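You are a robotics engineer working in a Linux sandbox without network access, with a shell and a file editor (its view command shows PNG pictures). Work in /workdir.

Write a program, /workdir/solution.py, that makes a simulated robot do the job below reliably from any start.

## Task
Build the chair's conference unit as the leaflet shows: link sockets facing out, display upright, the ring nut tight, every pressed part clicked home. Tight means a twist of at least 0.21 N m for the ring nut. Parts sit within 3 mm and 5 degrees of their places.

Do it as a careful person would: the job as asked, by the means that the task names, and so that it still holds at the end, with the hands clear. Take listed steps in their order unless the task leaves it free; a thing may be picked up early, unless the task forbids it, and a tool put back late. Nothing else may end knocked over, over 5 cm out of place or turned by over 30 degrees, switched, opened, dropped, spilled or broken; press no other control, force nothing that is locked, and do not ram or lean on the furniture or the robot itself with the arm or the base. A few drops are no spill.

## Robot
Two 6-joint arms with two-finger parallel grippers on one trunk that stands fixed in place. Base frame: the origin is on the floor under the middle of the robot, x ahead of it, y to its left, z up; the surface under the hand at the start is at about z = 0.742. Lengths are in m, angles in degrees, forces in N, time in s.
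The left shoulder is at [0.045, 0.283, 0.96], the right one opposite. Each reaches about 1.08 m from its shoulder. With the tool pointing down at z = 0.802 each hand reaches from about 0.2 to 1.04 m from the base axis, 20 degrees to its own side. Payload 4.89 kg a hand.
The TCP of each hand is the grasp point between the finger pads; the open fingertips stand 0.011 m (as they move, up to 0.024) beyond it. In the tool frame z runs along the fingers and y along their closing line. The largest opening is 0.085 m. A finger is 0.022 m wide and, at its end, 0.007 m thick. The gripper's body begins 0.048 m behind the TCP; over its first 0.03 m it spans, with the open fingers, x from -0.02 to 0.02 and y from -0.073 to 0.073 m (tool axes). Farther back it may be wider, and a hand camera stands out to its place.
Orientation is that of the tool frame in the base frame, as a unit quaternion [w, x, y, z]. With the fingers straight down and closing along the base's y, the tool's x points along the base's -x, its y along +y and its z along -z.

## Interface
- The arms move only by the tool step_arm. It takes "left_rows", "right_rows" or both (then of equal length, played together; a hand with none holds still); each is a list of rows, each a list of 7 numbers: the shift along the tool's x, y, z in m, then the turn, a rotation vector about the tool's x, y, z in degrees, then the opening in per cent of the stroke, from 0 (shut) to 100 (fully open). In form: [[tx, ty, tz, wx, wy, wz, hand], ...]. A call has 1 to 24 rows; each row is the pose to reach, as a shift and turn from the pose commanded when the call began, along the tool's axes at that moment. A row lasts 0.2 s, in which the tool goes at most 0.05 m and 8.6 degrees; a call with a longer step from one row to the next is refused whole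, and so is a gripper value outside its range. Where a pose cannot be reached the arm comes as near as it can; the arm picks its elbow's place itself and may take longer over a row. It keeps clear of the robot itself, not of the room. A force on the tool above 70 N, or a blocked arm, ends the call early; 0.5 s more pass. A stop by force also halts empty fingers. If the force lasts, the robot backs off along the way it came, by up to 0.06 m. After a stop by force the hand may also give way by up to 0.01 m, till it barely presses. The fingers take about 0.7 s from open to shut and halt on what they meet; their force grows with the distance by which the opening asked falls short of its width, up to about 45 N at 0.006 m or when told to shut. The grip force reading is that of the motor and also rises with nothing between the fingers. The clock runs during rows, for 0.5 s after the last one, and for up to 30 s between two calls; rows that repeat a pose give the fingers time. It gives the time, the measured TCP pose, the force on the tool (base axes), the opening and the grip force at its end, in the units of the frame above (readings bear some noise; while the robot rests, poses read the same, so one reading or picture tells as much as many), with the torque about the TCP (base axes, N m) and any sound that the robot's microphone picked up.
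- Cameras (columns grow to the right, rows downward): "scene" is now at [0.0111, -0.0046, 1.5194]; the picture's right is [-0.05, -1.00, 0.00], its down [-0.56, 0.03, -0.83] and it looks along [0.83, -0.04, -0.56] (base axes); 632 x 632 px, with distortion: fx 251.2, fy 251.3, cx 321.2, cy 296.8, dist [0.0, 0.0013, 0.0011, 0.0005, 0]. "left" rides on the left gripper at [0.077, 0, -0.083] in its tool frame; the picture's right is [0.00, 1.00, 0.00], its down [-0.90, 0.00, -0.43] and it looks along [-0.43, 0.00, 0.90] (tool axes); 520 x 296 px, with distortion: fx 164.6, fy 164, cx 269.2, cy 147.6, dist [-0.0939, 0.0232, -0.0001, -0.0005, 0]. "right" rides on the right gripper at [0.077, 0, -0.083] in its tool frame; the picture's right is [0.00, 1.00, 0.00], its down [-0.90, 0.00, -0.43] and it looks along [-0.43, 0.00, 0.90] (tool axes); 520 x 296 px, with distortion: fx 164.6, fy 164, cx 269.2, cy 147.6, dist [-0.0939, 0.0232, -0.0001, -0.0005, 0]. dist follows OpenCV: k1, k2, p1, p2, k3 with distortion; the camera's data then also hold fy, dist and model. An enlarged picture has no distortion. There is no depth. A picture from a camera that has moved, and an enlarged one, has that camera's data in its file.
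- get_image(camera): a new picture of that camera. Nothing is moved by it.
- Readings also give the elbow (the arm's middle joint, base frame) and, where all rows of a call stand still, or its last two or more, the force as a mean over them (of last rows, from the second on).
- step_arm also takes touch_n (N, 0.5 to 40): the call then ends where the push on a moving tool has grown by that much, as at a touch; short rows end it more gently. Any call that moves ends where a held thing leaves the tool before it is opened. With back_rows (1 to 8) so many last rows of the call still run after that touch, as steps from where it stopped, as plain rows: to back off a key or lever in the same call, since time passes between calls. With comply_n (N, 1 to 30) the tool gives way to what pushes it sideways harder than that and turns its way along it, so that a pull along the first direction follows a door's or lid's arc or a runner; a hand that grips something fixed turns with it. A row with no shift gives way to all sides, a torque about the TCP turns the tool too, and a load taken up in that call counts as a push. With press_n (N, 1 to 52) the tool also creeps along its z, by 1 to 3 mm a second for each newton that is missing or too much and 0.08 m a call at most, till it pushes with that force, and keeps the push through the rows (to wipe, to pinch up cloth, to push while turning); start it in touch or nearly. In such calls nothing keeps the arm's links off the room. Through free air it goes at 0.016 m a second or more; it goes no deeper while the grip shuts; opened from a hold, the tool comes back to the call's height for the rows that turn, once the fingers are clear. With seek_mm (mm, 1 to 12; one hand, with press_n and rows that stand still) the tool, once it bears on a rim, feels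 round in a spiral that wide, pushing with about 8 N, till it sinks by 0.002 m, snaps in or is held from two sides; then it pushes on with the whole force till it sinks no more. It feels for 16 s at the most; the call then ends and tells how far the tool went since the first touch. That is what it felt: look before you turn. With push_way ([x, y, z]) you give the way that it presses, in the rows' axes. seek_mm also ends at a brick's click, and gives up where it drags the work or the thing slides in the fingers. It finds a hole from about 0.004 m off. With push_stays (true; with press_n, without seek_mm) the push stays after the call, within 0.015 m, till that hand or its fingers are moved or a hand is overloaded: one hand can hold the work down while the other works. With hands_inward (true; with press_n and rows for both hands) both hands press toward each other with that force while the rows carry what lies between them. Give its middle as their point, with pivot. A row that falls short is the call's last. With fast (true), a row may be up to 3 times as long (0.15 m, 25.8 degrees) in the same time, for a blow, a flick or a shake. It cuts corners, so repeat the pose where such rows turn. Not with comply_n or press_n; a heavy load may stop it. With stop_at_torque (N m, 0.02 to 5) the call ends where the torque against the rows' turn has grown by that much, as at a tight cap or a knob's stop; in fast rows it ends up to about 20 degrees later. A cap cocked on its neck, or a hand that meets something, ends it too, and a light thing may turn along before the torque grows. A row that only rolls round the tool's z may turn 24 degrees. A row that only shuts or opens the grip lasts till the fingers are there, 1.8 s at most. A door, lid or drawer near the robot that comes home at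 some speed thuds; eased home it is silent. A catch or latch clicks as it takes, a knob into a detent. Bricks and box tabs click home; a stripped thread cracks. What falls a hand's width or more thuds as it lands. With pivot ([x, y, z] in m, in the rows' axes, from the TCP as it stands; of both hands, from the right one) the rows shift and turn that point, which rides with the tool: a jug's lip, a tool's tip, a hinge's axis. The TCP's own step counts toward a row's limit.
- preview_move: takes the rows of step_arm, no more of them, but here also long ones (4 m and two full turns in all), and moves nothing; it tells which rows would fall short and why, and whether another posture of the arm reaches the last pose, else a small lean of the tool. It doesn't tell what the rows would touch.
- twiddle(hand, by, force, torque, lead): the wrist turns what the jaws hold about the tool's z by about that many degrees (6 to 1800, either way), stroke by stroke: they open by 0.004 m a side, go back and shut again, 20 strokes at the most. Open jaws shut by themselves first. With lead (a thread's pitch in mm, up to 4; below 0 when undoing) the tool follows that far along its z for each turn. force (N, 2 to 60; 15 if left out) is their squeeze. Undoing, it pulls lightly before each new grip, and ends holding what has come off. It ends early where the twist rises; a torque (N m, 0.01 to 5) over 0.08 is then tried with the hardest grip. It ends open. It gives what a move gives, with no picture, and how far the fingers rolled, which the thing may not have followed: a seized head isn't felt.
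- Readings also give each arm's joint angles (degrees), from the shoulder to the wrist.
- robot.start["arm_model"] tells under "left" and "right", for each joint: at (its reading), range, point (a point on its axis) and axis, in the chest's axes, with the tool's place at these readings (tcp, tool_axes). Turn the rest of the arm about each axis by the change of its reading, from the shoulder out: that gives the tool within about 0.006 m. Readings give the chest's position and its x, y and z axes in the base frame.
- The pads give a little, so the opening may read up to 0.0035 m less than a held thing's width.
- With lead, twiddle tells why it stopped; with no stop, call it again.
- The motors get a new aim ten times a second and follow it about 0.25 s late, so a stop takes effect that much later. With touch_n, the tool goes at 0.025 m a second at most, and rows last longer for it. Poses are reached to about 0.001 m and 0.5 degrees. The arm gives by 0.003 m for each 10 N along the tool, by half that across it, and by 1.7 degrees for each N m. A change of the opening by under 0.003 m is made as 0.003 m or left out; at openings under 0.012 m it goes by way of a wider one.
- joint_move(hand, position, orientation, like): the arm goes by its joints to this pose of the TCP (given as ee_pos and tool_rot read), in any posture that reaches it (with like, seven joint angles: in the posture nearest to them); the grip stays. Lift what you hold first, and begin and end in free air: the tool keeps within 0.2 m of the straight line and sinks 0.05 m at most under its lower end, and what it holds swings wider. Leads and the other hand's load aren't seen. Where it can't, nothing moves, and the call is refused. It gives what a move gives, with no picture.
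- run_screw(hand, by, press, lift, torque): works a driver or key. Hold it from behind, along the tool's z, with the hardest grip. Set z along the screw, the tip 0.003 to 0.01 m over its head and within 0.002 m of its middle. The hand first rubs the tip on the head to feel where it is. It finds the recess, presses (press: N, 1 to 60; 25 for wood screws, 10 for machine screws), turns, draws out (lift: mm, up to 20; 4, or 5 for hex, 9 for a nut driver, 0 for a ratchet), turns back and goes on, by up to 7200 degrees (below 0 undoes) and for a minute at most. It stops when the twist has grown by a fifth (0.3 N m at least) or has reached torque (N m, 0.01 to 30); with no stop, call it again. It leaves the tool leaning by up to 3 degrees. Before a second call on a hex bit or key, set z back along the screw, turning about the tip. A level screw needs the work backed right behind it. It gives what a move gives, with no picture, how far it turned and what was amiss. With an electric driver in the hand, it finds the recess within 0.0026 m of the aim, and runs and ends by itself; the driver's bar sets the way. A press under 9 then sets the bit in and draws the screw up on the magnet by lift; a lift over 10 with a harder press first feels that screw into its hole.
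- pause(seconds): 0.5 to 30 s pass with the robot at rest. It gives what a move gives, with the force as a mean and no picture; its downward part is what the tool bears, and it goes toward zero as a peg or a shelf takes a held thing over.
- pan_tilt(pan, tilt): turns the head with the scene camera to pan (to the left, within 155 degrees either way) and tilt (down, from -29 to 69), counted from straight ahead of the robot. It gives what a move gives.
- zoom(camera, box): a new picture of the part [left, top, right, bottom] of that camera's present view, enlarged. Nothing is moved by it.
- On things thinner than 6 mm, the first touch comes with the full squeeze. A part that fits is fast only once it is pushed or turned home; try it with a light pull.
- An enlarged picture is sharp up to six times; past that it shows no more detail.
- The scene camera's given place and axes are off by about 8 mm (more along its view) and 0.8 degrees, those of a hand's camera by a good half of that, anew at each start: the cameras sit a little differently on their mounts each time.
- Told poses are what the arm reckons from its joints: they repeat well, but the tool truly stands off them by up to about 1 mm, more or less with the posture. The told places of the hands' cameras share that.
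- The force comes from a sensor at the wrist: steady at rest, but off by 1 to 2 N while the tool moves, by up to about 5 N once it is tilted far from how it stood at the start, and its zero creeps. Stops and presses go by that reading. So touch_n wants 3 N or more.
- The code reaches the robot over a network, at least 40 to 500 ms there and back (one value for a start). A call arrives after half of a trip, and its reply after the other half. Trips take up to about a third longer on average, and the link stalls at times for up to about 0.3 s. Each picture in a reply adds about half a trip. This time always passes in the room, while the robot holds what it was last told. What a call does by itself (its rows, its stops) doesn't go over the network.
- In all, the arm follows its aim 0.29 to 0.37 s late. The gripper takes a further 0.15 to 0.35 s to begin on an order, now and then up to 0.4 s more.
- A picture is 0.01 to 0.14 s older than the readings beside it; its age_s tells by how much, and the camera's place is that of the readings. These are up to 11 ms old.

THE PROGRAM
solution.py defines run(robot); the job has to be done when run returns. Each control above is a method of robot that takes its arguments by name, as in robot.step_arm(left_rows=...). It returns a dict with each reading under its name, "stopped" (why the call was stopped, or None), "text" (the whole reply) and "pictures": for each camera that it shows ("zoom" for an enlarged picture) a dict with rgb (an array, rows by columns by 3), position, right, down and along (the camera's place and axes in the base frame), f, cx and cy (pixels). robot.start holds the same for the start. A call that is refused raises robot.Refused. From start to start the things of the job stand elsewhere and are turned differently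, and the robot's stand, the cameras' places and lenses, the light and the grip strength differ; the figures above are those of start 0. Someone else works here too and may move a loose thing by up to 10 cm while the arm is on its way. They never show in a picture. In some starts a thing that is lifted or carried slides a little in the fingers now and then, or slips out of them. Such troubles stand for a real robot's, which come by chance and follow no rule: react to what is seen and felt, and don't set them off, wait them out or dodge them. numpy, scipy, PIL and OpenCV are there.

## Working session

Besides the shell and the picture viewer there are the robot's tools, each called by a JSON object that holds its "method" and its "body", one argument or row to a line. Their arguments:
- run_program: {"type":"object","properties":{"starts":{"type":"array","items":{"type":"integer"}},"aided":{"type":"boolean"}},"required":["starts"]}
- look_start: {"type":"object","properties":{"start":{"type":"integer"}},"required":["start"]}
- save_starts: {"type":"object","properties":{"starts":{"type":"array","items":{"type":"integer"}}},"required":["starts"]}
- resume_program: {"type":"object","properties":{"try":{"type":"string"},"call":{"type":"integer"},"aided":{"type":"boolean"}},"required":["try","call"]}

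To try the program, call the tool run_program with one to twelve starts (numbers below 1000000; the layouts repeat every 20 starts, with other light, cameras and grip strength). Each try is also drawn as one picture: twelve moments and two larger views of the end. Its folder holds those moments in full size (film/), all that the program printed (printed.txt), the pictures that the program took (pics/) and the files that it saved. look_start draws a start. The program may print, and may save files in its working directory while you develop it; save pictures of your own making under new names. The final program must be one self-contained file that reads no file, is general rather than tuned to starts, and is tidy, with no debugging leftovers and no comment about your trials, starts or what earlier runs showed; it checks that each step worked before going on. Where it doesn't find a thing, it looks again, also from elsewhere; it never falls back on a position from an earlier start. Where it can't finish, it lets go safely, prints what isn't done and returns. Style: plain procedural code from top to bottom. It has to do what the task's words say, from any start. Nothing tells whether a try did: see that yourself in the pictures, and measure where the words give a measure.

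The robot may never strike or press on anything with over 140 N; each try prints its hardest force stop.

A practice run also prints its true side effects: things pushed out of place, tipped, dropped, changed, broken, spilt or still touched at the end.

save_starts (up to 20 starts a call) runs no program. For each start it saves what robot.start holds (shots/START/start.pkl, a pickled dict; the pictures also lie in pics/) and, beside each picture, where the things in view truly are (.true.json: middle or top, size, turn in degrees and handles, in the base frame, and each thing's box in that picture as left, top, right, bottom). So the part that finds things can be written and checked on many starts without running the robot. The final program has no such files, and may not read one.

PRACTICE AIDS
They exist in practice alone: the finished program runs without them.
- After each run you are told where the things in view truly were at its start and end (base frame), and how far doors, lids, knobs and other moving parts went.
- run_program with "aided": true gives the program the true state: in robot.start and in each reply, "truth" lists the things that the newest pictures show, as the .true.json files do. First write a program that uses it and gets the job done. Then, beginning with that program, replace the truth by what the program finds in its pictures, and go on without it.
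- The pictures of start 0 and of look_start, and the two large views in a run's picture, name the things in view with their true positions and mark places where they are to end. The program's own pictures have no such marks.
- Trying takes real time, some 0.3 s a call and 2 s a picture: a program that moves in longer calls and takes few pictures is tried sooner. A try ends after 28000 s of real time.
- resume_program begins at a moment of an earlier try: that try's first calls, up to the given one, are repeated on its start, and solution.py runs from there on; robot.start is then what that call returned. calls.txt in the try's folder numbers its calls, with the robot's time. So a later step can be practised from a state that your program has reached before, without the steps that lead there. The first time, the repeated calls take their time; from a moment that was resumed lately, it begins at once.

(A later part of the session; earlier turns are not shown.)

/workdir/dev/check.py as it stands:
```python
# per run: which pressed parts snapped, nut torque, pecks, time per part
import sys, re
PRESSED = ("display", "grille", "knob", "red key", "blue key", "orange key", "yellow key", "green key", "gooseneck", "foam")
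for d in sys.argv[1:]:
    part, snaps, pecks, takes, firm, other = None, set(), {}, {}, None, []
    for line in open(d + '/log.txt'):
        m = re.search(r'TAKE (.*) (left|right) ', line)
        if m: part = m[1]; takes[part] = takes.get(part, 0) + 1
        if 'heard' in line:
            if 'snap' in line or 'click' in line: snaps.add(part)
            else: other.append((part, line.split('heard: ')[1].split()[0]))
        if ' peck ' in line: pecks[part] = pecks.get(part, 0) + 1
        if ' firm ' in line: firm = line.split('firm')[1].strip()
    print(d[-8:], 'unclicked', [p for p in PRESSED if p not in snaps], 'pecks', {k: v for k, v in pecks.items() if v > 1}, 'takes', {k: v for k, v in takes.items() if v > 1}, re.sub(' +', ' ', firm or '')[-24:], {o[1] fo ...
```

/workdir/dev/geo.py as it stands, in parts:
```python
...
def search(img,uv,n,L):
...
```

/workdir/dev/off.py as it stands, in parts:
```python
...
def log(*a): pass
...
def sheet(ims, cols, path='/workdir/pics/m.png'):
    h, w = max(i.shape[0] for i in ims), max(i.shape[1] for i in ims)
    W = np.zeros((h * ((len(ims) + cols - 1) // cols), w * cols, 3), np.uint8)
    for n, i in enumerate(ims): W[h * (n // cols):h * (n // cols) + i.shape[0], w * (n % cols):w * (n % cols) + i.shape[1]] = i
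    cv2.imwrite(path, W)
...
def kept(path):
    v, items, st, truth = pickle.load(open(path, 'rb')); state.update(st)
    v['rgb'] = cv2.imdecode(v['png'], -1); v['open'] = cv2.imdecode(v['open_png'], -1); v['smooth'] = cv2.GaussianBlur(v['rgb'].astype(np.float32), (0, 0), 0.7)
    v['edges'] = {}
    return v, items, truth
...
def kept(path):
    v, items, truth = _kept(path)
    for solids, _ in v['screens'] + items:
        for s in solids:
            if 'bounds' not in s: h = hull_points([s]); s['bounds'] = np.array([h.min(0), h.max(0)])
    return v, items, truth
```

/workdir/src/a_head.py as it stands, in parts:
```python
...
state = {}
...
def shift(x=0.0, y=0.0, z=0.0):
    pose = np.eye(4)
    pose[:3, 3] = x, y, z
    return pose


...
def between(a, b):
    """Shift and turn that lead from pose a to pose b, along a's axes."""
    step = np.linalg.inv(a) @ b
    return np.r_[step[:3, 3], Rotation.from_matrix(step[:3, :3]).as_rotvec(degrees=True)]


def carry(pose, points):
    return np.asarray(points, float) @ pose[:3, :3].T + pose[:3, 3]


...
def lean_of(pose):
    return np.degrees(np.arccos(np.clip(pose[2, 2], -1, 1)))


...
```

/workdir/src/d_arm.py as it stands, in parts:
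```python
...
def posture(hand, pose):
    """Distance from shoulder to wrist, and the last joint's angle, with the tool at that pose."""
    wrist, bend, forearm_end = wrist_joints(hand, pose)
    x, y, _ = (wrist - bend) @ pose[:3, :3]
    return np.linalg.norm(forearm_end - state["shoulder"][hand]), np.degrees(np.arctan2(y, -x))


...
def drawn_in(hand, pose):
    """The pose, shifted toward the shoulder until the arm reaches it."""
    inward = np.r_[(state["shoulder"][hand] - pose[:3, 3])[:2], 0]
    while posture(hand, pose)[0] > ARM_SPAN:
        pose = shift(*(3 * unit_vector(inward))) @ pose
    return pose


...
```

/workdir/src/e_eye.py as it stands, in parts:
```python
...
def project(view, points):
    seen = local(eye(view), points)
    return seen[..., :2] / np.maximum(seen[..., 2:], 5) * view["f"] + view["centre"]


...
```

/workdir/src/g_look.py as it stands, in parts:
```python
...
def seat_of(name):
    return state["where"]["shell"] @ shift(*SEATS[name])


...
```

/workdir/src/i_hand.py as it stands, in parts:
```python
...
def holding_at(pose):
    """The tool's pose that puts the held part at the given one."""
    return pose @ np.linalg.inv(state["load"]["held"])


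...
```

View /workdir/pics/m.png

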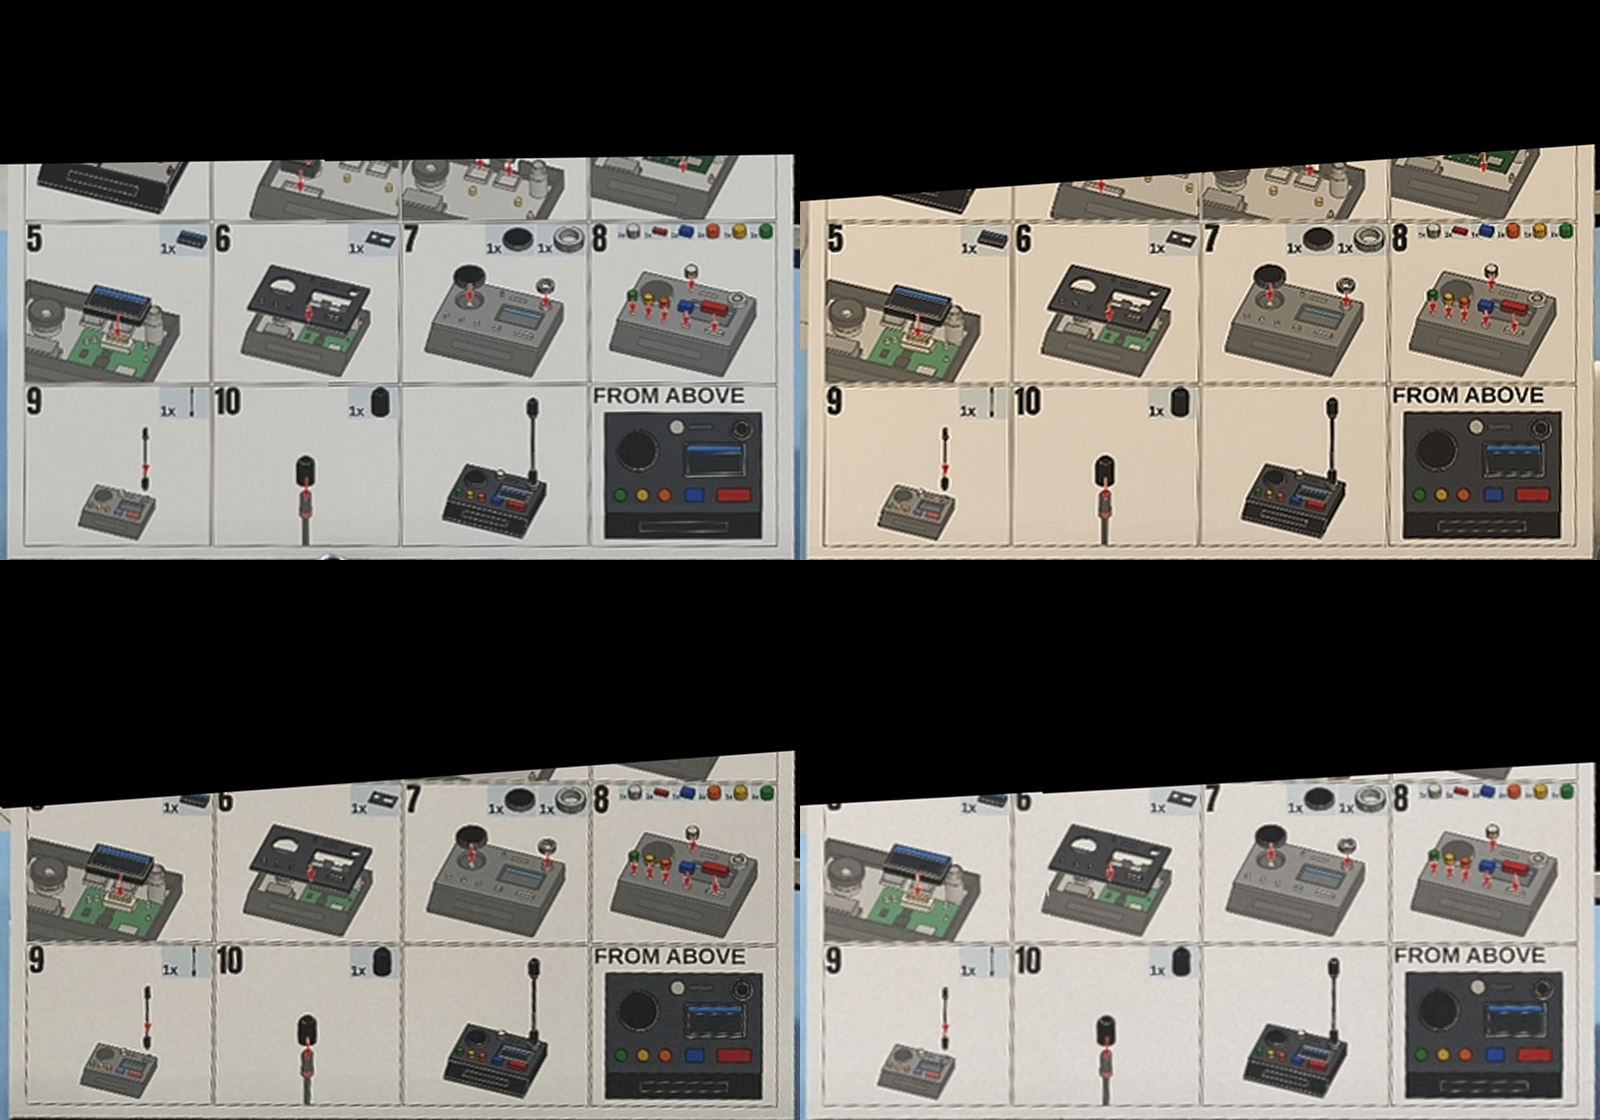

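{"method": "run_program", "body": {
  "starts": [118,119,3012,4507,5218,6639,7003,8116,9410,10257],
  "aided": false
}}

```text
start 118: the program ran to its end; ended at 1377 s after 747 calls; force stops 0; side effects: none; picture: runs/026_start118/film.png
truly, at the start (base frame, m): unit shell middle [0.855, 0.229, 0.768], turned -80.0 degrees; steel ballast middle [0.931, 0.064, 0.753], turned -68.0 degrees; main board middle [0.647, 0.422, 0.751], turned -78.0 degrees; link socket block middle [0.975, 0.0, 0.752], turned -31.0 degrees; link socket block middle [0.918, -0.031, 0.752], turned -81.0 degrees; loudspeaker driver middle [0.936, -0.12, 0.757], turned -76.0 degrees; top cover middle [0.834, 0.484, 0.753], turned -93.0 degrees; display module middle [0.667, 0.558, 0.749], turned -91.0 degrees; ring nut middle [0.836, 0.083, 0.747], turned -87.0 degrees; speaker grille middle [0.849, -0.005, 0.749], turned -103.0 degrees; green vote key middle [0.672, 0.077, 0.748], turned -51.0 degrees; yellow vote key middle [0.677, -0.022, 0.748], turned -100.0 degrees; orange vote key middle [0.711, 0.084, 0.748], turned -58.0 degrees; blue priority key middle [0.667, -0.064, 0.748], turned -53.0 degrees; red talk key middle [0.736, -0.196, 0.748], turned -56.0 degrees; volume knob middle [0.835, -0.105, 0.75], turned -61.0 degrees
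truly, at the end (base frame, m): unit shell middle [0.854, 0.229, 0.768], turned -80.0 degrees; steel ballast middle [0.824, 0.274, 0.759], turned -80.0 degrees; main board middle [0.861, 0.189, 0.764], turned -80.0 degrees; link socket block middle [0.92, 0.246, 0.758], turned -81.0 degrees; link socket block middle [0.927, 0.208, 0.758], turned -80.0 degrees; loudspeaker driver middle [0.876, 0.291, 0.763], turned -21.0 degrees; top cover middle [0.87, 0.231, 0.782], turned -80.0 degrees; display module middle [0.882, 0.192, 0.774], turned -80.0 degrees; ring nut middle [0.927, 0.166, 0.789], turned -23.0 degrees; speaker grille middle [0.876, 0.291, 0.787], turned -78.0 degrees; green vote key middle [0.816, 0.303, 0.79], turned -86.0 degrees; yellow vote key middle [0.821, 0.275, 0.79], turned -120.0 degrees; orange vote key middle [0.826, 0.248, 0.791], turned -48.0 degrees; blue priority key middle [0.832, 0.21, 0.791], turned -80.0 degrees; red talk key middle [0.841, 0.161, 0.79], turned -80.0 degrees; volume knob middle [0.914, 0.247, 0.792], turned -36.0 degrees
Trouble: the views of the shell do not agree
Trouble: the socket 1 is not rightly in the fingers
Trouble: the left arm was stopped: stopped in row 4 (left hand): the force on the tool changed by as much as 
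Trouble: the left arm was stopped: stopped in row 4 (left hand): the force on the tool changed by as much as 
SLIP None [ 834.8 -169.7  780.2]
The conference unit is built.
t=1377 calls=747 cpu=77

start 119: the program ran to its end; ended at 1064 s after 554 calls; force stops 0; side effects: none; picture: runs/026_start119/film.png
truly, at the start (base frame, m): unit shell middle [0.886, 0.012, 0.768], turned -88.0 degrees; steel ballast middle [0.907, -0.172, 0.753], turned -97.0 degrees; main board middle [0.742, 0.238, 0.751], turned -96.0 degrees; link socket block middle [0.91, -0.277, 0.752], turned -63.0 degrees; link socket block middle [0.973, -0.305, 0.752], turned -79.0 degrees; loudspeaker driver middle [0.959, -0.43, 0.757], turned -132.0 degrees; top cover middle [0.961, 0.245, 0.753], turned -107.0 degrees; display module middle [0.818, 0.378, 0.749], turned -125.0 degrees; ring nut middle [0.843, -0.14, 0.747], turned -100.0 degrees; speaker grille middle [0.824, -0.263, 0.749], turned -111.0 degrees; green vote key middle [0.723, -0.164, 0.748], turned -70.0 degrees; yellow vote key middle [0.763, -0.223, 0.748], turned -87.0 degrees; orange vote key middle [0.844, -0.197, 0.748], turned -123.0 degrees; blue priority key middle [0.699, -0.215, 0.748], turned -103.0 degrees; red talk key middle [0.685, -0.302, 0.748], turned -95.0 degrees; volume knob middle [0.799, -0.327, 0.75], turned -122.0 degrees
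truly, at the end (base frame, m): unit shell middle [0.886, 0.012, 0.768], turned -88.0 degrees; main board middle [0.887, -0.028, 0.764], turned -88.0 degrees; link socket block middle [0.953, 0.02, 0.758], turned -89.0 degrees; loudspeaker driver middle [0.916, 0.07, 0.763], turned -85.0 degrees; top cover middle [0.902, 0.012, 0.782], turned -88.0 degrees; display module middle [0.908, -0.028, 0.774], turned -87.0 degrees; ring nut middle [0.949, -0.06, 0.789], turned -109.0 degrees; speaker grille middle [0.916, 0.071, 0.787], turned -79.0 degrees; green vote key middle [0.858, 0.09, 0.79], turned -38.0 degrees; yellow vote key middle [0.859, 0.062, 0.791], turned -40.0 degrees; orange vote key middle [0.86, 0.034, 0.79], turned -106.0 degrees; blue priority key middle [0.862, -0.004, 0.791], turned -88.0 degrees; red talk key middle [0.864, -0.054, 0.79], turned -87.0 degrees; volume knob middle [0.948, 0.022, 0.792], turned -90.0 degrees; short gooseneck middle [0.949, -0.06, 0.914], turned -163.0 degrees; foam windshield middle [0.949, -0.06, 1.037], turned -124.0 degrees
SLIP ballast [ 904.7 -172.3  845.8]
Trouble: the right arm was stopped: stopped in row 5 (right hand): the held thing left the tool; the commande
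The conference unit is built.
t=1064 calls=554 cpu=32

start 3012: the program ran to its end; ended at 1326 s after 700 calls; force stops 0; side effects: none; picture: runs/026_start3012/film.png
truly, at the start (base frame, m): unit shell middle [0.905, 0.116, 0.768], turned -107.0 degrees; steel ballast middle [0.982, -0.088, 0.753], turned -126.0 degrees; main board middle [0.742, 0.257, 0.751], turned -88.0 degrees; link socket block middle [1.003, -0.158, 0.752], turned -94.0 degrees; link socket block middle [0.94, -0.229, 0.752], turned -116.0 degrees; loudspeaker driver middle [0.927, -0.288, 0.757], turned -113.0 degrees; top cover middle [0.961, 0.393, 0.753], turned -84.0 degrees; display module middle [0.758, 0.452, 0.749], turned -73.0 degrees; ring nut middle [0.917, -0.055, 0.747], turned -102.0 degrees; speaker grille middle [0.875, -0.157, 0.749], turned -89.0 degrees; green vote key middle [0.857, -0.091, 0.748], turned -106.0 degrees; yellow vote key middle [0.768, -0.098, 0.748], turned -105.0 degrees; orange vote key middle [0.842, -0.056, 0.748], turned -97.0 degrees; blue priority key middle [0.798, -0.273, 0.748], turned -83.0 degrees; red talk key middle [0.751, -0.285, 0.748], turned -84.0 degrees; volume knob middle [0.823, -0.229, 0.75], turned -78.0 degrees
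truly, at the end (base frame, m): unit shell middle [0.905, 0.117, 0.768], turned -107.0 degrees; steel ballast middle [0.898, 0.172, 0.759], turned -107.0 degrees; main board middle [0.894, 0.078, 0.764], turned -107.0 degrees; link socket block middle [0.972, 0.103, 0.758], turned -107.0 degrees; loudspeaker driver middle [0.952, 0.163, 0.763], turned -69.0 degrees; top cover middle [0.921, 0.112, 0.782], turned -107.0 degrees; display module middle [0.914, 0.072, 0.774], turned -106.0 degrees; ring nut middle [0.942, 0.029, 0.789], turned -114.0 degrees; speaker grille middle [0.953, 0.163, 0.787], turned -75.0 degrees; green vote key middle [0.904, 0.201, 0.79], turned -33.0 degrees; yellow vote key middle [0.896, 0.174, 0.79], turned -32.0 degrees; orange vote key middle [0.888, 0.147, 0.79], turned -83.0 degrees; blue priority key middle [0.877, 0.111, 0.791], turned -106.0 degrees; red talk key middle [0.863, 0.063, 0.79], turned -107.0 degrees; volume knob middle [0.967, 0.107, 0.792], turned -50.0 degrees; short gooseneck middle [0.942, 0.029, 0.914], turned -166.0 degrees
Trouble: the left arm was stopped: stopped in row 4 (left hand): the force on the tool changed by as much as 
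Trouble: the board is not rightly in the fingers
The conference unit is built.
t=1326 calls=700 cpu=59

start 4507: the program ran to its end; ended at 863 s after 546 calls; force stops 0; side effects: none; picture: runs/026_start4507/film.png
truly, at the start (base frame, m): unit shell middle [0.825, 0.383, 0.768], turned -82.0 degrees; steel ballast middle [0.931, 0.219, 0.753], turned -44.0 degrees; main board middle [0.627, 0.536, 0.751], turned -49.0 degrees; link socket block middle [0.988, 0.169, 0.752], turned -68.0 degrees; link socket block middle [0.897, 0.112, 0.752], turned -110.0 degrees; loudspeaker driver middle [0.957, -0.007, 0.757], turned -78.0 degrees; top cover middle [0.776, 0.63, 0.753], turned -73.0 degrees; display module middle [0.529, 0.654, 0.749], turned -99.0 degrees; ring nut middle [0.858, 0.205, 0.747], turned -63.0 degrees; speaker grille middle [0.827, 0.131, 0.749], turned -74.0 degrees; green vote key middle [0.8, 0.198, 0.748], turned -46.0 degrees; yellow vote key middle [0.739, 0.099, 0.748], turned -65.0 degrees; orange vote key middle [0.727, 0.18, 0.748], turned -88.0 degrees; blue priority key middle [0.803, -0.007, 0.748], turned -79.0 degrees; red talk key middle [0.763, -0.016, 0.748], turned -74.0 degrees; volume knob middle [0.833, 0.038, 0.75], turned -54.0 degrees
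truly, at the end (base frame, m): unit shell middle [0.825, 0.383, 0.768], turned -82.0 degrees; main board middle [0.831, 0.343, 0.764], turned -82.0 degrees; link socket block middle [0.897, 0.36, 0.758], turned -82.0 degrees; loudspeaker driver middle [0.849, 0.444, 0.763], turned -25.0 degrees; top cover middle [0.841, 0.385, 0.782], turned -83.0 degrees; display module middle [0.851, 0.346, 0.774], turned -82.0 degrees; speaker grille middle [0.85, 0.445, 0.787], turned -51.0 degrees; green vote key middle [0.79, 0.459, 0.79], turned 21.0 degrees; yellow vote key middle [0.794, 0.432, 0.79], turned 17.0 degrees; orange vote key middle [0.798, 0.404, 0.79], turned -65.0 degrees; blue priority key middle [0.802, 0.366, 0.79], turned -83.0 degrees; red talk key middle [0.809, 0.316, 0.791], turned -83.0 degrees; volume knob middle [0.886, 0.399, 0.792], turned -31.0 degrees; short gooseneck middle [0.895, 0.318, 0.914], turned -172.0 degrees; foam windshield middle [0.895, 0.318, 1.037], turned -52.0 degrees
Trouble: the left arm was stopped: stopped in row 7 (left hand): the force on the tool changed by as much as 
SLIP None [956.4 100.  780.4]
The conference unit is built.
t=863 calls=546 cpu=39

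start 5218: the program ran to its end; ended at 955 s after 603 calls; force stops 0; side effects: none; picture: runs/026_start5218/film.png
truly, at the start (base frame, m): unit shell middle [0.855, 0.229, 0.768], turned -80.0 degrees; steel ballast middle [0.931, 0.064, 0.753], turned -68.0 degrees; main board middle [0.647, 0.422, 0.751], turned -78.0 degrees; link socket block middle [0.975, 0.0, 0.752], turned -31.0 degrees; link socket block middle [0.918, -0.031, 0.752], turned -81.0 degrees; loudspeaker driver middle [0.936, -0.12, 0.757], turned -76.0 degrees; top cover middle [0.834, 0.484, 0.753], turned -93.0 degrees; display module middle [0.667, 0.558, 0.749], turned -91.0 degrees; ring nut middle [0.836, 0.083, 0.747], turned -87.0 degrees; speaker grille middle [0.849, -0.005, 0.749], turned -103.0 degrees; green vote key middle [0.672, 0.077, 0.748], turned -51.0 degrees; yellow vote key middle [0.677, -0.022, 0.748], turned -100.0 degrees; orange vote key middle [0.711, 0.084, 0.748], turned -58.0 degrees; blue priority key middle [0.667, -0.064, 0.748], turned -53.0 degrees; red talk key middle [0.736, -0.196, 0.748], turned -56.0 degrees; volume knob middle [0.835, -0.105, 0.75], turned -61.0 degrees
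truly, at the end (base frame, m): unit shell middle [0.854, 0.229, 0.768], turned -80.0 degrees; steel ballast middle [0.824, 0.275, 0.759], turned -80.0 degrees; main board middle [0.861, 0.189, 0.764], turned -80.0 degrees; link socket block middle [0.926, 0.209, 0.758], turned -79.0 degrees; link socket block middle [0.92, 0.247, 0.758], turned -81.0 degrees; loudspeaker driver middle [0.876, 0.291, 0.763], turned -27.0 degrees; top cover middle [0.87, 0.231, 0.782], turned -80.0 degrees; display module middle [0.882, 0.193, 0.774], turned -80.0 degrees; ring nut middle [0.927, 0.167, 0.789], turned -142.0 degrees; speaker grille middle [0.875, 0.291, 0.787], turned -77.0 degrees; green vote key middle [0.815, 0.303, 0.79], turned -85.0 degrees; yellow vote key middle [0.82, 0.275, 0.791], turned -120.0 degrees; orange vote key middle [0.825, 0.248, 0.791], turned -47.0 degrees; blue priority key middle [0.832, 0.21, 0.79], turned -80.0 degrees; red talk key middle [0.841, 0.161, 0.791], turned -80.0 degrees; volume knob middle [0.914, 0.248, 0.792], turned -36.0 degrees
Trouble: the socket 1 has slid in the fingers
The conference unit is built.
t=955 calls=603 cpu=41

start 6639: the program ran to its end; ended at 892 s after 548 calls; force stops 0; side effects: none; picture: runs/026_start6639/film.png
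truly, at the start (base frame, m): unit shell middle [0.886, 0.012, 0.768], turned -88.0 degrees; steel ballast middle [0.907, -0.172, 0.753], turned -97.0 degrees; main board middle [0.742, 0.238, 0.751], turned -96.0 degrees; link socket block middle [0.91, -0.277, 0.752], turned -63.0 degrees; link socket block middle [0.973, -0.305, 0.752], turned -79.0 degrees; loudspeaker driver middle [0.959, -0.43, 0.757], turned -132.0 degrees; top cover middle [0.961, 0.245, 0.753], turned -107.0 degrees; display module middle [0.818, 0.378, 0.749], turned -125.0 degrees; ring nut middle [0.843, -0.14, 0.747], turned -100.0 degrees; speaker grille middle [0.824, -0.263, 0.749], turned -111.0 degrees; green vote key middle [0.723, -0.164, 0.748], turned -70.0 degrees; yellow vote key middle [0.763, -0.223, 0.748], turned -87.0 degrees; orange vote key middle [0.844, -0.197, 0.748], turned -123.0 degrees; blue priority key middle [0.699, -0.215, 0.748], turned -103.0 degrees; red talk key middle [0.685, -0.302, 0.748], turned -95.0 degrees; volume knob middle [0.799, -0.327, 0.75], turned -122.0 degrees
truly, at the end (base frame, m): unit shell middle [0.885, 0.012, 0.768], turned -88.0 degrees; steel ballast middle [0.861, 0.061, 0.759], turned -89.0 degrees; main board middle [0.885, -0.028, 0.764], turned -89.0 degrees; link socket block middle [0.953, 0.02, 0.758], turned -88.0 degrees; link socket block middle [0.953, -0.019, 0.758], turned -88.0 degrees; loudspeaker driver middle [0.915, 0.07, 0.763], turned -85.0 degrees; top cover middle [0.901, 0.012, 0.782], turned -88.0 degrees; display module middle [0.906, -0.028, 0.774], turned -88.0 degrees; ring nut middle [0.947, -0.061, 0.789], turned -105.0 degrees; speaker grille middle [0.915, 0.071, 0.787], turned -79.0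 degrees; green vote key middle [0.858, 0.091, 0.791], turned -38.0 degrees; yellow vote key middle [0.859, 0.063, 0.791], turned -41.0 degrees; orange vote key middle [0.859, 0.035, 0.791], turned -106.0 degrees; blue priority key middle [0.861, -0.003, 0.791], turned -88.0 degrees; red talk key middle [0.862, -0.053, 0.79], turned -88.0 degrees; volume knob middle [0.947, 0.022, 0.792], turned -90.0 degrees
Trouble: the board is not rightly in the fingers
SLIP None [757.  236.4 828.9]
Trouble: the right arm was stopped: stopped in row 3 (right hand): the held thing left the tool; the commande
The conference unit is built.
t=892 calls=548 cpu=35

start 7003: the program ran to its end; ended at 930 s after 517 calls; force stops 0; side effects: none; picture: runs/026_start7003/film.png
truly, at the start (base frame, m): unit shell middle [0.85, 0.062, 0.768], turned -99.0 degrees; steel ballast middle [0.982, -0.169, 0.753], turned -55.0 degrees; main board middle [0.775, 0.244, 0.751], turned -100.0 degrees; link socket block middle [0.941, -0.247, 0.752], turned -110.0 degrees; link socket block middle [0.963, -0.326, 0.752], turned -127.0 degrees; loudspeaker driver middle [1.036, -0.268, 0.757], turned -80.0 degrees; top cover middle [1.02, 0.292, 0.753], turned -83.0 degrees; display module middle [0.756, 0.361, 0.749], turned -85.0 degrees; ring nut middle [0.871, -0.149, 0.747], turned -66.0 degrees; speaker grille middle [0.869, -0.223, 0.749], turned -101.0 degrees; green vote key middle [0.7, -0.179, 0.748], turned -72.0 degrees; yellow vote key middle [0.812, -0.182, 0.748], turned -104.0 degrees; blue priority key middle [0.733, -0.221, 0.748], turned -79.0 degrees; red talk key middle [0.638, -0.314, 0.748], turned -65.0 degrees; volume knob middle [0.877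, -0.313, 0.75], turned -87.0 degrees; short gooseneck middle [0.688, 0.0, 0.751], turned 69.0 degrees
truly, at the end (base frame, m): unit shell middle [0.85, 0.061, 0.768], turned -100.0 degrees; main board middle [0.843, 0.021, 0.764], turned -99.0 degrees; link socket block middle [0.918, 0.056, 0.758], turned -100.0 degrees; top cover middle [0.866, 0.058, 0.782], turned -100.0 degrees; display module middle [0.864, 0.018, 0.774], turned -99.0 degrees; ring nut middle [0.897, -0.022, 0.789], turned -69.0 degrees; speaker grille middle [0.891, 0.113, 0.787], turned -65.0 degrees; green vote key middle [0.839, 0.144, 0.79], turned -51.0 degrees; yellow vote key middle [0.834, 0.116, 0.79], turned -69.0 degrees; blue priority key middle [0.823, 0.051, 0.791], turned -99.0 degrees; red talk key middle [0.815, 0.002, 0.791], turned -99.0 degrees; volume knob middle [0.913, 0.058, 0.792], turned -51.0 degrees; short gooseneck middle [0.897, -0.022, 0.914], turned -159.0 degrees; foam windshield middle [0.897, -0.022, 1.037], turned -91.0 degrees
The conference unit is built.
t=930 calls=517 cpu=20

start 8116: the program ran to its end; ended at 1074 s after 591 calls; force stops 0; side effects: none; picture: runs/026_start8116/film.png
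truly, at the start (base frame, m): unit shell middle [0.877, -0.016, 0.768], turned -134.0 degrees; steel ballast middle [0.937, -0.233, 0.753], turned -97.0 degrees; main board middle [0.81, 0.207, 0.751], turned -104.0 degrees; link socket block middle [1.014, -0.256, 0.752], turned -110.0 degrees; link socket block middle [0.881, -0.284, 0.752], turned -116.0 degrees; loudspeaker driver middle [0.957, -0.4, 0.757], turned -119.0 degrees; top cover middle [0.988, 0.236, 0.753], turned -96.0 degrees; display module middle [0.804, 0.339, 0.749], turned -88.0 degrees; ring nut middle [0.839, -0.201, 0.747], turned -106.0 degrees; speaker grille middle [0.813, -0.276, 0.749], turned -126.0 degrees; green vote key middle [0.757, -0.228, 0.748], turned -128.0 degrees; yellow vote key middle [0.799, -0.333, 0.748], turned -100.0 degrees; orange vote key middle [0.759, -0.164, 0.748], turned -111.0 degrees; blue priority key middle [0.699, -0.248, 0.748], turned -126.0 degrees; red talk key middle [0.744, -0.426, 0.748], turned -112.0 degrees; volume knob middle [0.763, -0.37, 0.75], turned -106.0 degrees
truly, at the end (base frame, m): unit shell middle [0.877, -0.016, 0.768], turned -134.0 degrees; steel ballast middle [0.896, 0.036, 0.759], turned -134.0 degrees; main board middle [0.85, -0.046, 0.764], turned -134.0 degrees; link socket block middle [0.904, -0.086, 0.758], turned -134.0 degrees; loudspeaker driver middle [0.941, 0.003, 0.763], turned -87.0 degrees; top cover middle [0.889, -0.028, 0.782], turned -134.0 degrees; display module middle [0.865, -0.06, 0.774], turned -133.0 degrees; ring nut middle [0.87, -0.112, 0.789], turned -97.0 degrees; speaker grille middle [0.941, 0.003, 0.787], turned -93.0 degrees; green vote key middle [0.915, 0.059, 0.79], turned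 -96.0 degrees; yellow vote key middle [0.895, 0.038, 0.79], turned -68.0 degrees; orange vote key middle [0.876, 0.018, 0.79], turned -108.0 degrees; blue priority key middle [0.85, -0.009, 0.79], turned -133.0 degrees; red talk key middle [0.815, -0.046, 0.79], turned -133.0 degrees; volume knob middle [0.928, -0.053, 0.792], turned -89.0 degrees; short gooseneck middle [0.87, -0.112, 0.914], turned -163.0 degrees
Trouble: the display has slid in the fingers
The conference unit is built.
t=1074 calls=591 cpu=43

start 9410: the program ran to its end; ended at 863 s after 505 calls; force stops 0; side effects: none; picture: runs/026_start9410/film.png
truly, at the start (base frame, m): unit shell middle [0.845, -0.029, 0.768], turned -106.0 degrees; steel ballast middle [0.954, -0.119, 0.753], turned -104.0 degrees; main board middle [0.828, 0.191, 0.751], turned -114.0 degrees; link socket block middle [0.866, -0.304, 0.752], turned -96.0 degrees; link socket block middle [0.962, -0.295, 0.752], turned -103.0 degrees; loudspeaker driver middle [0.943, -0.478, 0.757], turned -126.0 degrees; top cover middle [1.014, 0.186, 0.753], turned -106.0 degrees; display module middle [0.92, 0.311, 0.749], turned -109.0 degrees; ring nut middle [0.871, -0.203, 0.747], turned -139.0 degrees; speaker grille middle [0.806, -0.305, 0.749], turned -98.0 degrees; green vote key middle [0.729, -0.214, 0.748], turned -106.0 degrees; yellow vote key middle [0.825, -0.248, 0.748], turned -105.0 degrees; orange vote key middle [0.864, -0.25, 0.748], turned -68.0 degrees; blue priority key middle [0.646, -0.333, 0.748], turned -77.0 degrees; red talk key middle [0.672, -0.273, 0.748], turned -95.0 degrees; volume knob middle [0.791, -0.367, 0.75], turned -139.0 degrees
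truly, at the end (base frame, m): unit shell middle [0.845, -0.029, 0.768], turned -106.0 degrees; steel ballast middle [0.838, 0.026, 0.759], turned -106.0 degrees; main board middle [0.834, -0.068, 0.764], turned -106.0 degrees; link socket block middle [0.901, -0.078, 0.758], turned -106.0 degrees; loudspeaker driver middle [0.892, 0.018, 0.763], turned -82.0 degrees; top cover middle [0.861, -0.033, 0.782], turned -106.0 degrees; display module middle [0.854, -0.074, 0.774], turned -106.0 degrees; ring nut middle [0.883, -0.117, 0.789], turned -132.0 degrees; speaker grille middle [0.892, 0.019, 0.787], turned -68.0 degrees; green vote key middle [0.843, 0.055, 0.791], turned -61.0 degrees; yellow vote key middle [0.836, 0.028, 0.79], turned -61.0 degrees; orange vote key middle [0.828, 0.001, 0.791], turned -38.0 degrees; blue priority key middle [0.818, -0.035, 0.791], turned -105.0 degrees; red talk key middle [0.804, -0.083, 0.791], turned -106.0 degrees; volume knob middle [0.907, -0.038, 0.792], turned -124.0 degrees; short gooseneck middle [0.883, -0.117, 0.914], turned -166.0 degrees
The conference unit is built.
t=862 calls=505 cpu=27

start 10257: the program ran to its end; ended at 996 s after 604 calls; force stops 0; side effects: none; picture: runs/026_start10257/film.png
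truly, at the start (base frame, m): unit shell middle [0.747, 0.385, 0.768], turned -79.0 degrees; steel ballast middle [0.898, 0.201, 0.753], turned -88.0 degrees; main board middle [0.64, 0.544, 0.751], turned -80.0 degrees; link socket block middle [1.007, 0.152, 0.752], turned -62.0 degrees; link socket block middle [0.93, 0.126, 0.752], turned -111.0 degrees; loudspeaker driver middle [0.974, -0.002, 0.757], turned -83.0 degrees; top cover middle [0.746, 0.672, 0.753], turned -70.0 degrees; display module middle [0.514, 0.651, 0.749], turned -80.0 degrees; ring nut middle [0.76, 0.245, 0.747], turned -51.0 degrees; speaker grille middle [0.831, 0.181, 0.749], turned -54.0 degrees; green vote key middle [0.658, 0.243, 0.748], turned -74.0 degrees; yellow vote key middle [0.699, 0.12, 0.748], turned -61.0 degrees; orange vote key middle [0.708, 0.196, 0.748], turned -80.0 degrees; blue priority key middle [0.816, 0.106, 0.748], turned -67.0 degrees; red talk key middle [0.723, -0.053, 0.748], turned -71.0 degrees; volume knob middle [0.887, 0.031, 0.75], turned -75.0 degrees
truly, at the end (base frame, m): unit shell middle [0.747, 0.385, 0.768], turned -79.0 degrees; steel ballast middle [0.716, 0.43, 0.759], turned -79.0 degrees; main board middle [0.755, 0.346, 0.764], turned -79.0 degrees; link socket block middle [0.819, 0.366, 0.758], turned -79.0 degrees; link socket block middle [0.813, 0.404, 0.758], turned -80.0 degrees; loudspeaker driver middle [0.767, 0.448, 0.763], turned -34.0 degrees; top cover middle [0.763, 0.388, 0.782], turned -79.0 degrees; display module middle [0.775, 0.35, 0.774], turned -79.0 degrees; ring nut middle [0.82, 0.324, 0.789], turned -2.0 degrees; speaker grille middle [0.768, 0.448, 0.787], turned -27.0 degrees; green vote key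 middle [0.708, 0.459, 0.79], turned -3.0 degrees; yellow vote key middle [0.713, 0.431, 0.791], turned 25.0 degrees; orange vote key middle [0.718, 0.404, 0.79], turned -53.0 degrees; blue priority key middle [0.725, 0.367, 0.791], turned -79.0 degrees; red talk key middle [0.735, 0.318, 0.791], turned -79.0 degrees; volume knob middle [0.807, 0.405, 0.792], turned -49.0 degrees
missing ['gooseneck']
SLIP display [591.6 535.2 850.6]
Trouble: the left arm was stopped: stopped in row 4 (left hand): the held thing left the tool; the commanded 
SLIP display [610.2 511.8 850.4]
Trouble: the left arm was stopped: stopped in row 4 (left hand): the held thing left the tool; the commanded 
Trouble: the cover has slid in the fingers
The conference unit is built.
t=996 calls=604 cpu=61
```

```bash
cd /workdir; python3 dev/check.py runs/026_* | cut -c1-170; for s in 118 3012 4507; do echo == $s; grep -v "TRUTH\|THINGS\| ! " runs/026_start$s/log.txt | grep -B3 -A4 "TROUBLE.*force on" | cut -c1-135; done; echo; grep -v "TRUTH\|THINGS\| ! " runs/026_start6639/log.txt | grep -B4 -A4 "TROUBLE the board" | cut -c1-135; grep -m1 THINGS runs/026_start10257/log.txt | grep -o "('gooseneck[^)]*)"; grep -h "THINGS" runs/026_start10257/log.txt | cut -c1-50
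```

```text
art10257 unclicked [] pecks {} takes {'display': 3, 'cover': 2} .1 0.09 0.28 0.35] 28.70 {'thud'}
start118 unclicked [] pecks {} takes {'socket 1': 3, 'socket 2': 3} 02 0.15 0.31 0.33] 28.80 set()
start119 unclicked [] pecks {} takes {'ballast': 2} [0. 0.33 0.45] 29.20 set()
tart3012 unclicked [] pecks {} takes {'driver': 2, 'socket 1': 2, 'socket 2': 3, 'board': 2} 14 0.25 0.28 0.35] 29.10 set()
tart4507 unclicked [] pecks {} takes {'display': 2} 13 0.09 0.26 0.37] 28.80 set()
tart5218 unclicked [] pecks {} takes {'socket 1': 2, 'socket 2': 2} 14 0.13 0.23 0.37] 28.80 set()
tart6639 unclicked [] pecks {} takes {'board': 2} [0. 0.36] 29.20 set()
tart7003 unclicked [] pecks {} takes {} 0. 0.22 0.29 0.43] 29.70 set()
tart8116 unclicked [] pecks {} takes {'ballast': 2, 'display': 2} .01 0.2 0.26 0.34] 28.80 set()
tart9410 unclicked [] pecks {} takes {} 21 0.28 0.33 0.34] 29.90 set()
== 118
 257  493.9 gripped [-0.12  0.65  0.45 -0.03 -0.01 -0.43] 0.81 slide 0.71 0.03 T-
 260  499.1 in hand [ 0.06 -0.79  0.16 -0.06 -0.43 -0.08] 0.84 slide 0.23 0.07 T-
 261  499.1 unit [ 0.15 -0.34 -0.15  0.01 -0.    0.06] 0.79
 263  503.7 TROUBLE the left arm was stopped: stopped in row 4 (left hand): the force on the tool changed by as much as was asked; the 
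 268  513.0   push [-0.01  0.16 30.04] [0. 0. 0.] [ 0.01 -0.11 -0.03]
 269  514.3   push [ 0.79 -0.04 28.04] [ 0.5 -0.4 -0.2] [-0.79  0.04 -0.43]
 270  515.7   push [ 0.19  0.06 24.84] [0.2 0.2 0.1] [-0.39 -0.05  0.29]
 271  517.0   push [ 0.09  0.16 22.74] [ 0.7 -0.2  0.1] [-0.35 -0.17  0.03]
--
 314  591.2 gripped [-0.07  0.19  0.64 -0.17 -0.16 -0.38] 0.79 slide 0.65 0.17 T-
 317  596.3 in hand [-0.1  -0.27 -0.06 -0.03 -0.12 -0.12] 0.87 slide 0.23 0.03 T-
 318  596.3 unit [-0.47 -1.33 -0.5  -0.01  0.   -0.11] 0.77
 320  601.0 TROUBLE the left arm was stopped: stopped in row 4 (left hand): the force on the tool changed by as much as was asked; the 
 325  610.3   push [-0.25  0.57 30.32] [0. 0. 0.] [ 0.17 -0.4  -0.23]
 326  611.7   push [-0.25  0.57 28.22] [ 0.2  0.1 -0.4] [ 0.25 -0.57 -0.53]
 327  613.1   push [-0.25 -0.53 25.02] [-0.2  0.6 -0.3] [0.32 0.36 0.11]
 328  614.4   push [-0.15 -0.23 23.02] [-0.1  0.   0.1] [ 0.3   0.22 -0.41]
== 3012
 220  434.2 gripped [-0.48  0.33 -0.02 -0.21  0.01 -0.3 ] 0.92 slide 0.50 0.21 T-
 223  440.0 in hand [ 0.02 -0.1  -0.2  -0.22 -0.23 -0.31] 0.95 slide 0.21 0.22 T-
 224  440.0 unit [ 0.04  0.06 -0.13  0.01  0.01  0.02] 0.87
 226  444.8 TROUBLE the left arm was stopped: stopped in row 4 (left hand): the force on the tool changed by as much as was asked; the 
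 231  454.6   push [ 0.2  -0.11 29.97] [0. 0. 0.] [-0.14  0.08  0.02]
 232  456.0   push [ 0.3  -0.11 27.77] [ 0.6 -0.8 -0.4] [-0.3   0.11 -0.18]
 233  457.4   push [ 0.1   0.09 25.07] [ 0.5 -0.9 -0.1] [-0.18 -0.05 -0.04]
 234  458.7   push [ 0.2   0.19 22.97] [ 0.7 -0.8  0.1] [-0.31 -0.18 -0.38]
== 4507
 177  258.1 SEATED board [ 0.    0.87  0.15 -0.33 -0.05  0.09] 0.89 T-
 179  260.8 TAKE display left 0 0 0 0.51
 181  265.1 seen [-2.07  0.38  0.    0.    0.    0.18] 0.81 T-
 183  269.3 TROUBLE the left arm was stopped: stopped in row 7 (left hand): the force on the tool changed by as much as was asked; the 
 195  276.6 trace scene [-0.46  0.96  0.   -0.   -0.    0.18] 0.82
 201  294.6 ROUND display [521.02 588.42 752.33] 76.00
 201  294.6 lies [(0, 743, 0.9, 239), (0, 742, 0.8, 178), (179, 756, 0.89, 116), (179, 756, 0.89, 116)]
 201  294.6 INSPECT display [521.02 588.42 752.33] [521.12 589.18 749.56] 0.18 0.90 []

 156  238.4 TAKE board right 4 20 20 4.58
 158  241.9 seen [-1.73  2.56  0.    0.   -0.   -0.09] 0.93 T-
 161  248.8 shut 0.00 29.40 [-0.11 -0.34 -1.58 -0.13 -0.05 -0.04]
 161  248.8 grip 0.00 29.40
 161  248.8 TROUBLE the board is not rightly in the fingers
 164  252.2 SLIP [757.  236.4 828.9] stopped in row 3 (right hand): the held thing left the tool; the commanded pose is now the measure
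 164  252.2 TROUBLE the right arm was stopped: stopped in row 3 (right hand): the held thing left the tool; the commanded pose is now t
 177  262.8 trace scene [ 0.36  0.8   0.    0.   -0.    0.06] 0.85
 183  282.3 ROUND board [738.66 237.01 752.11] 100.00
('gooseneck', 1.0, 0.51)
  52   83.8 THINGS missing ['gooseneck'] {'shell':
 197  288.4 THINGS missing [] {'shell': (762, 388,
 222  338.2 THINGS missing [] {'shell': (762, 388,
 290  450.2 THINGS missing [] {'shell': (762, 388,
```

```bash
cd /workdir; export OMP_NUM_THREADS=1; grep "TAKE socket" runs/026_start118/log.txt runs/026_start3012/log.txt runs/026_start5218/log.txt runs/025_start112/log.txt | cut -d: -f2 | tr -s ' ' | tr '\n' '|'; cat > dev/t33.py <<'EOF'
exec(open('/workdir/dev/off.py').read())
ims = []
for p in ('026_start118/v_0264_trouble', '026_start118/v_0321_trouble', '026_start3012/v_0227_trouble'):
    v, items, _ = kept('/workdir/runs/%s.pkl' % p)
    L = state['load']; pose = v['tool'] @ L['held']
    print(L['name'], between(seat_of(L['name']), pose), 'tool in seat', between(seat_of(L['name']), v['tool'])[:3], 'held', np.linalg.inv(L['held'])[:3, 3], 180 - lean_of(v['tool']))
    u, w = project(v, carry(pose, [0, 5, 15])).astype(int)
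    ims.append(cv2.resize((255 * (v['rgb'][max(w - 75, 0):w + 75, u - 85:u + 85] / 255.) ** 0.6).astype(np.uint8)[::-1, ::-1, ::-1], None, fx=3, fy=3, interpolation=cv2.INTER_CUBIC))
sheet(ims, 3)
EOF
echo; python3 dev/t33.py
```

```text
 159 292.9 TAKE socket 1 left 100 25 25 8.08| 187 349.6 TAKE socket 1 right 5 25 25 10.43| 215 413.0 TAKE socket 1 left 2 10 10 3.13| 250 477.4 TAKE socket 2 left 5 25 25 4.30| 307 575.2 TAKE socket 2 left 4 20 20 4.83| 362 668.6 TAKE socket 2 left 6 30 30 5.12| 131 251.0 TAKE socket 1 right 2 10 10 8.17| 156 304.2 TAKE socket 1 left 4 20 20 4.53| 184 353.9 TAKE socket 2 right 5 25 25 12.32| 211 412.3 TAKE socket 2 left 4 20 20 5.33| 265 509.9 TAKE socket 2 left 5 25 25 3.42| 108 167.6 TAKE socket 1 left 4 20 20 4.09| 160 243.5 TAKE socket 1 left 5 25 25 4.21| 193 295.7 TAKE socket 2 left 100 25 25 11.71| 219 345.4 TAKE socket 2 left 4 20 20 2.99| 131 259.8 TAKE socket 1 right 5 25 25 10.75| 157 317.6 TAKE socket 1 left 4 20 20 4.55| 184 367.4 TAKE socket 2 right 2 10 10 9.44| 210 425.1 TAKE socket 2 left 4 20 20 5.16|
socket 2 [ 2.    0.5  20.75  0.55 -0.29 -0.18] tool in seat [  2.53 -11.78  54.21] held [  0.74 -11.96  33.58] 25.751889188751193
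socket 2 [ 1.7   0.73 20.46  0.69 -0.2  -0.32] tool in seat [ 2.17 -9.79 54.03] held [  0.65 -10.11  33.69] 20.601861098436416
socket 2 [ 1.62  0.84 20.75  0.35 -0.27 -0.03] tool in seat [ 2.15 -9.09 54.97] held [ 0.69 -9.71 34.28] 20.773821247019896
```

View /workdir/pics/m.png

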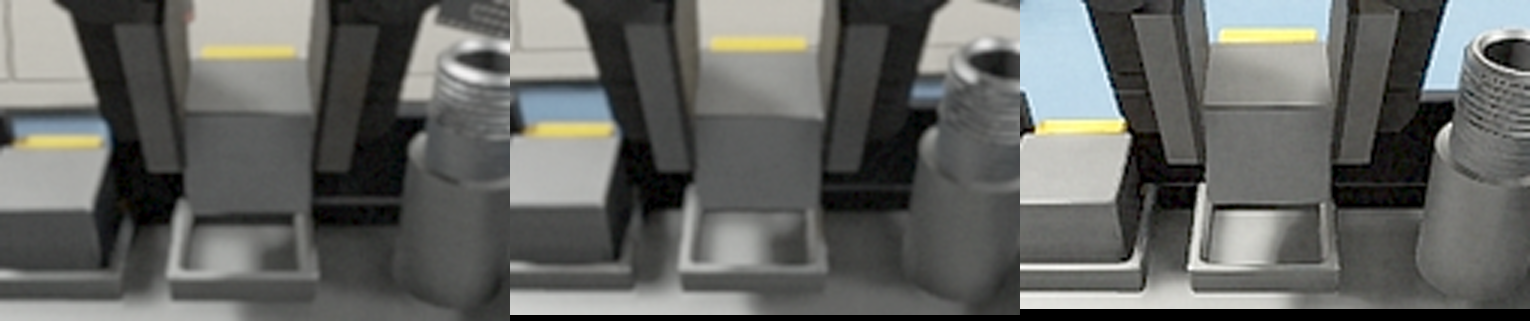

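```bash
cd /workdir; export OMP_NUM_THREADS=1; cat > dev/t34.py <<'EOF'
exec(open('/workdir/dev/off.py').read())
import re
for d in sorted(glob.glob('/workdir/runs/02[456]_*')):
    L = open(d + '/log.txt').read(); out = []
    for p in sorted(glob.glob(d + '/v_*_handsocket2.pkl')):
        v, items, _ = kept(p); n = int(p.split('v_')[1][:4]); ld = state['load']; hand = ld['hand']
        hover = holding_at(seat_of('socket 2') @ shift(0, -2, 64)); R = seat_of('socket 2')[:3, :3]
        low = holding_at(seat_of('socket 2') @ shift(0, -2, 23))
        m = re.search(r'^ *%d +\S+ +push \[([^\]]*)\]' % (n + 3), L, re.M)
        print(d[-9:], hand[0], 'hover err', ((v['tool'] - drawn_in(hand, hover))[:3, 3] @ R).round(1), 'drawn', ((drawn_in(hand, hover) - hover)[:2, 3] @ R[:2, :2]).round(1), ((drawn_in(hand, low) - low)[:2, 3] @ R[:2, :2]).round(1), 'span %.0f' % posture(hand, low)[0], 'first push', (np.array(m[1].split(), float) @ R)[:2].round(1) if m else 'STOP')
EOF
python3 dev/t34.py
```

```text
_start100 r hover err [-0.3 -0.4 -0.3] drawn [0. 0.] [0. 0.] span 747 first push [ 0.1 -0.1]
_start101 r hover err [-0.6  0.1 -0.5] drawn [0. 0.] [0. 0.] span 785 first push [-0.3  0. ]
_start102 r hover err [ 0.2  0.5 -0.9] drawn [0. 0.] [0. 0.] span 793 first push [0.1 0.2]
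_start103 r hover err [-0.3 -0.6 -0. ] drawn [0. 0.] [0. 0.] span 764 first push [0.3 0.1]
_start104 r hover err [-0.7 -0.2 -0.6] drawn [0. 0.] [0. 0.] span 800 first push [ 0.5 -0.1]
_start105 r hover err [-0.3  0.2  0. ] drawn [0. 0.] [0. 0.] span 748 first push [-0.4  0. ]
_start106 r hover err [-0.4  0.3 -0.3] drawn [0. 0.] [0. 0.] span 778 first push [0.  0.3]
_start107 l hover err [0.6 0.7 0.7] drawn [0. 0.] [0. 0.] span 623 first push [0.1 0.4]
_start108 r hover err [-0.6 -0.2 -0.7] drawn [0. 0.] [0. 0.] span 805 first push [ 0.3 -0.4]
_start109 r hover err [-0.8  0.2 -1.1] drawn [0. 0.] [0. 0.] span 783 first push [-0.3  0.5]
_start110 r hover err [-0.7 -0.  -0.6] drawn [0. 0.] [0. 0.] span 713 first push [ 0.1 -0.1]
_start111 r hover err [-0.5 -0.5 -0.1] drawn [0. 0.] [0. 0.] span 792 first push [ 0.2 -0.1]
_start112 l hover err [1.5 0.8 0.1] drawn [0. 0.] [0. 0.] span 768 first push [-0.  -0.3]
_start113 r hover err [-0.7 -0.5 -1. ] drawn [0. 0.] [0. 0.] span 778 first push STOP
_start113 r hover err [-1.   0.8 -0.9] drawn [0. 0.] [0. 0.] span 794 first push [-0.3  0.2]
_start114 r hover err [-0.2  0.1 -1.4] drawn [0. 0.] [0. 0.] span 757 first push [-0.7 -0.1]
_start115 l hover err [0.6 0.3 0.7] drawn [0. 0.] [0. 0.] span 694 first push [ 0.  -0.6]
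_start116 r hover err [-0.3 -0.5 -0.4] drawn [0. 0.] [0. 0.] span 763 first push [ 0.2 -0.3]
_start117 l hover err [1.7 0.8 0.1] drawn [0. 0.] [0. 0.] span 546 first push [ 0.1 -0. ]
tart10257 l hover err [0.7 1.1 0.7] drawn [0. 0.] [0. 0.] span 545 first push [-0.  -0.2]
_start118 l hover err [0.6 0.4 0.6] drawn [0. 0.] [0. 0.] span 683 first push STOP
_start118 l hover err [1.4 1.4 1.1] drawn [0. 0.] [0. 0.] span 702 first push STOP
_start118 l hover err [1.4 0.7 0.6] drawn [0. 0.] [0. 0.] span 670 first push [-0.2  0. ]
_start119 r hover err [-0.4  0.5 -0. ] drawn [0. 0.] [0. 0.] span 771 first push [-0.1  0.4]
start3012 l hover err [1.1 0.6 0.4] drawn [0. 0.] [0. 0.] span 768 first push STOP
start3012 l hover err [1.1 0.5 0. ] drawn [0. 0.] [0. 0.] span 749 first push [0.3 0.2]
start4507 l hover err [1.1 1.  0.2] drawn [0. 0.] [0. 0.] span 640 first push [-0.1  0.5]
start5218 l hover err [0.4 0.7 0.1] drawn [0. 0.] [0. 0.] span 700 first push [0.2 0.3]
start6639 r hover err [-0.7  0.9 -1.4] drawn [0. 0.] [0. 0.] span 771 first push [ 0.3 -0.1]
start7003 r hover err [-0.1  0.4 -0.4] drawn [0. 0.] [0. 0.] span 764 first push [-0.4 -0.1]
start8116 r hover err [-0.5 -0.3 -1. ] drawn [0. 0.] [0. 0.] span 765 first push [0.3 0.3]
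start9410 r hover err [-0.3 -0.2 -1. ] drawn [0. 0.] [0. 0.] span 733 first push [-0.7  0.2]
```

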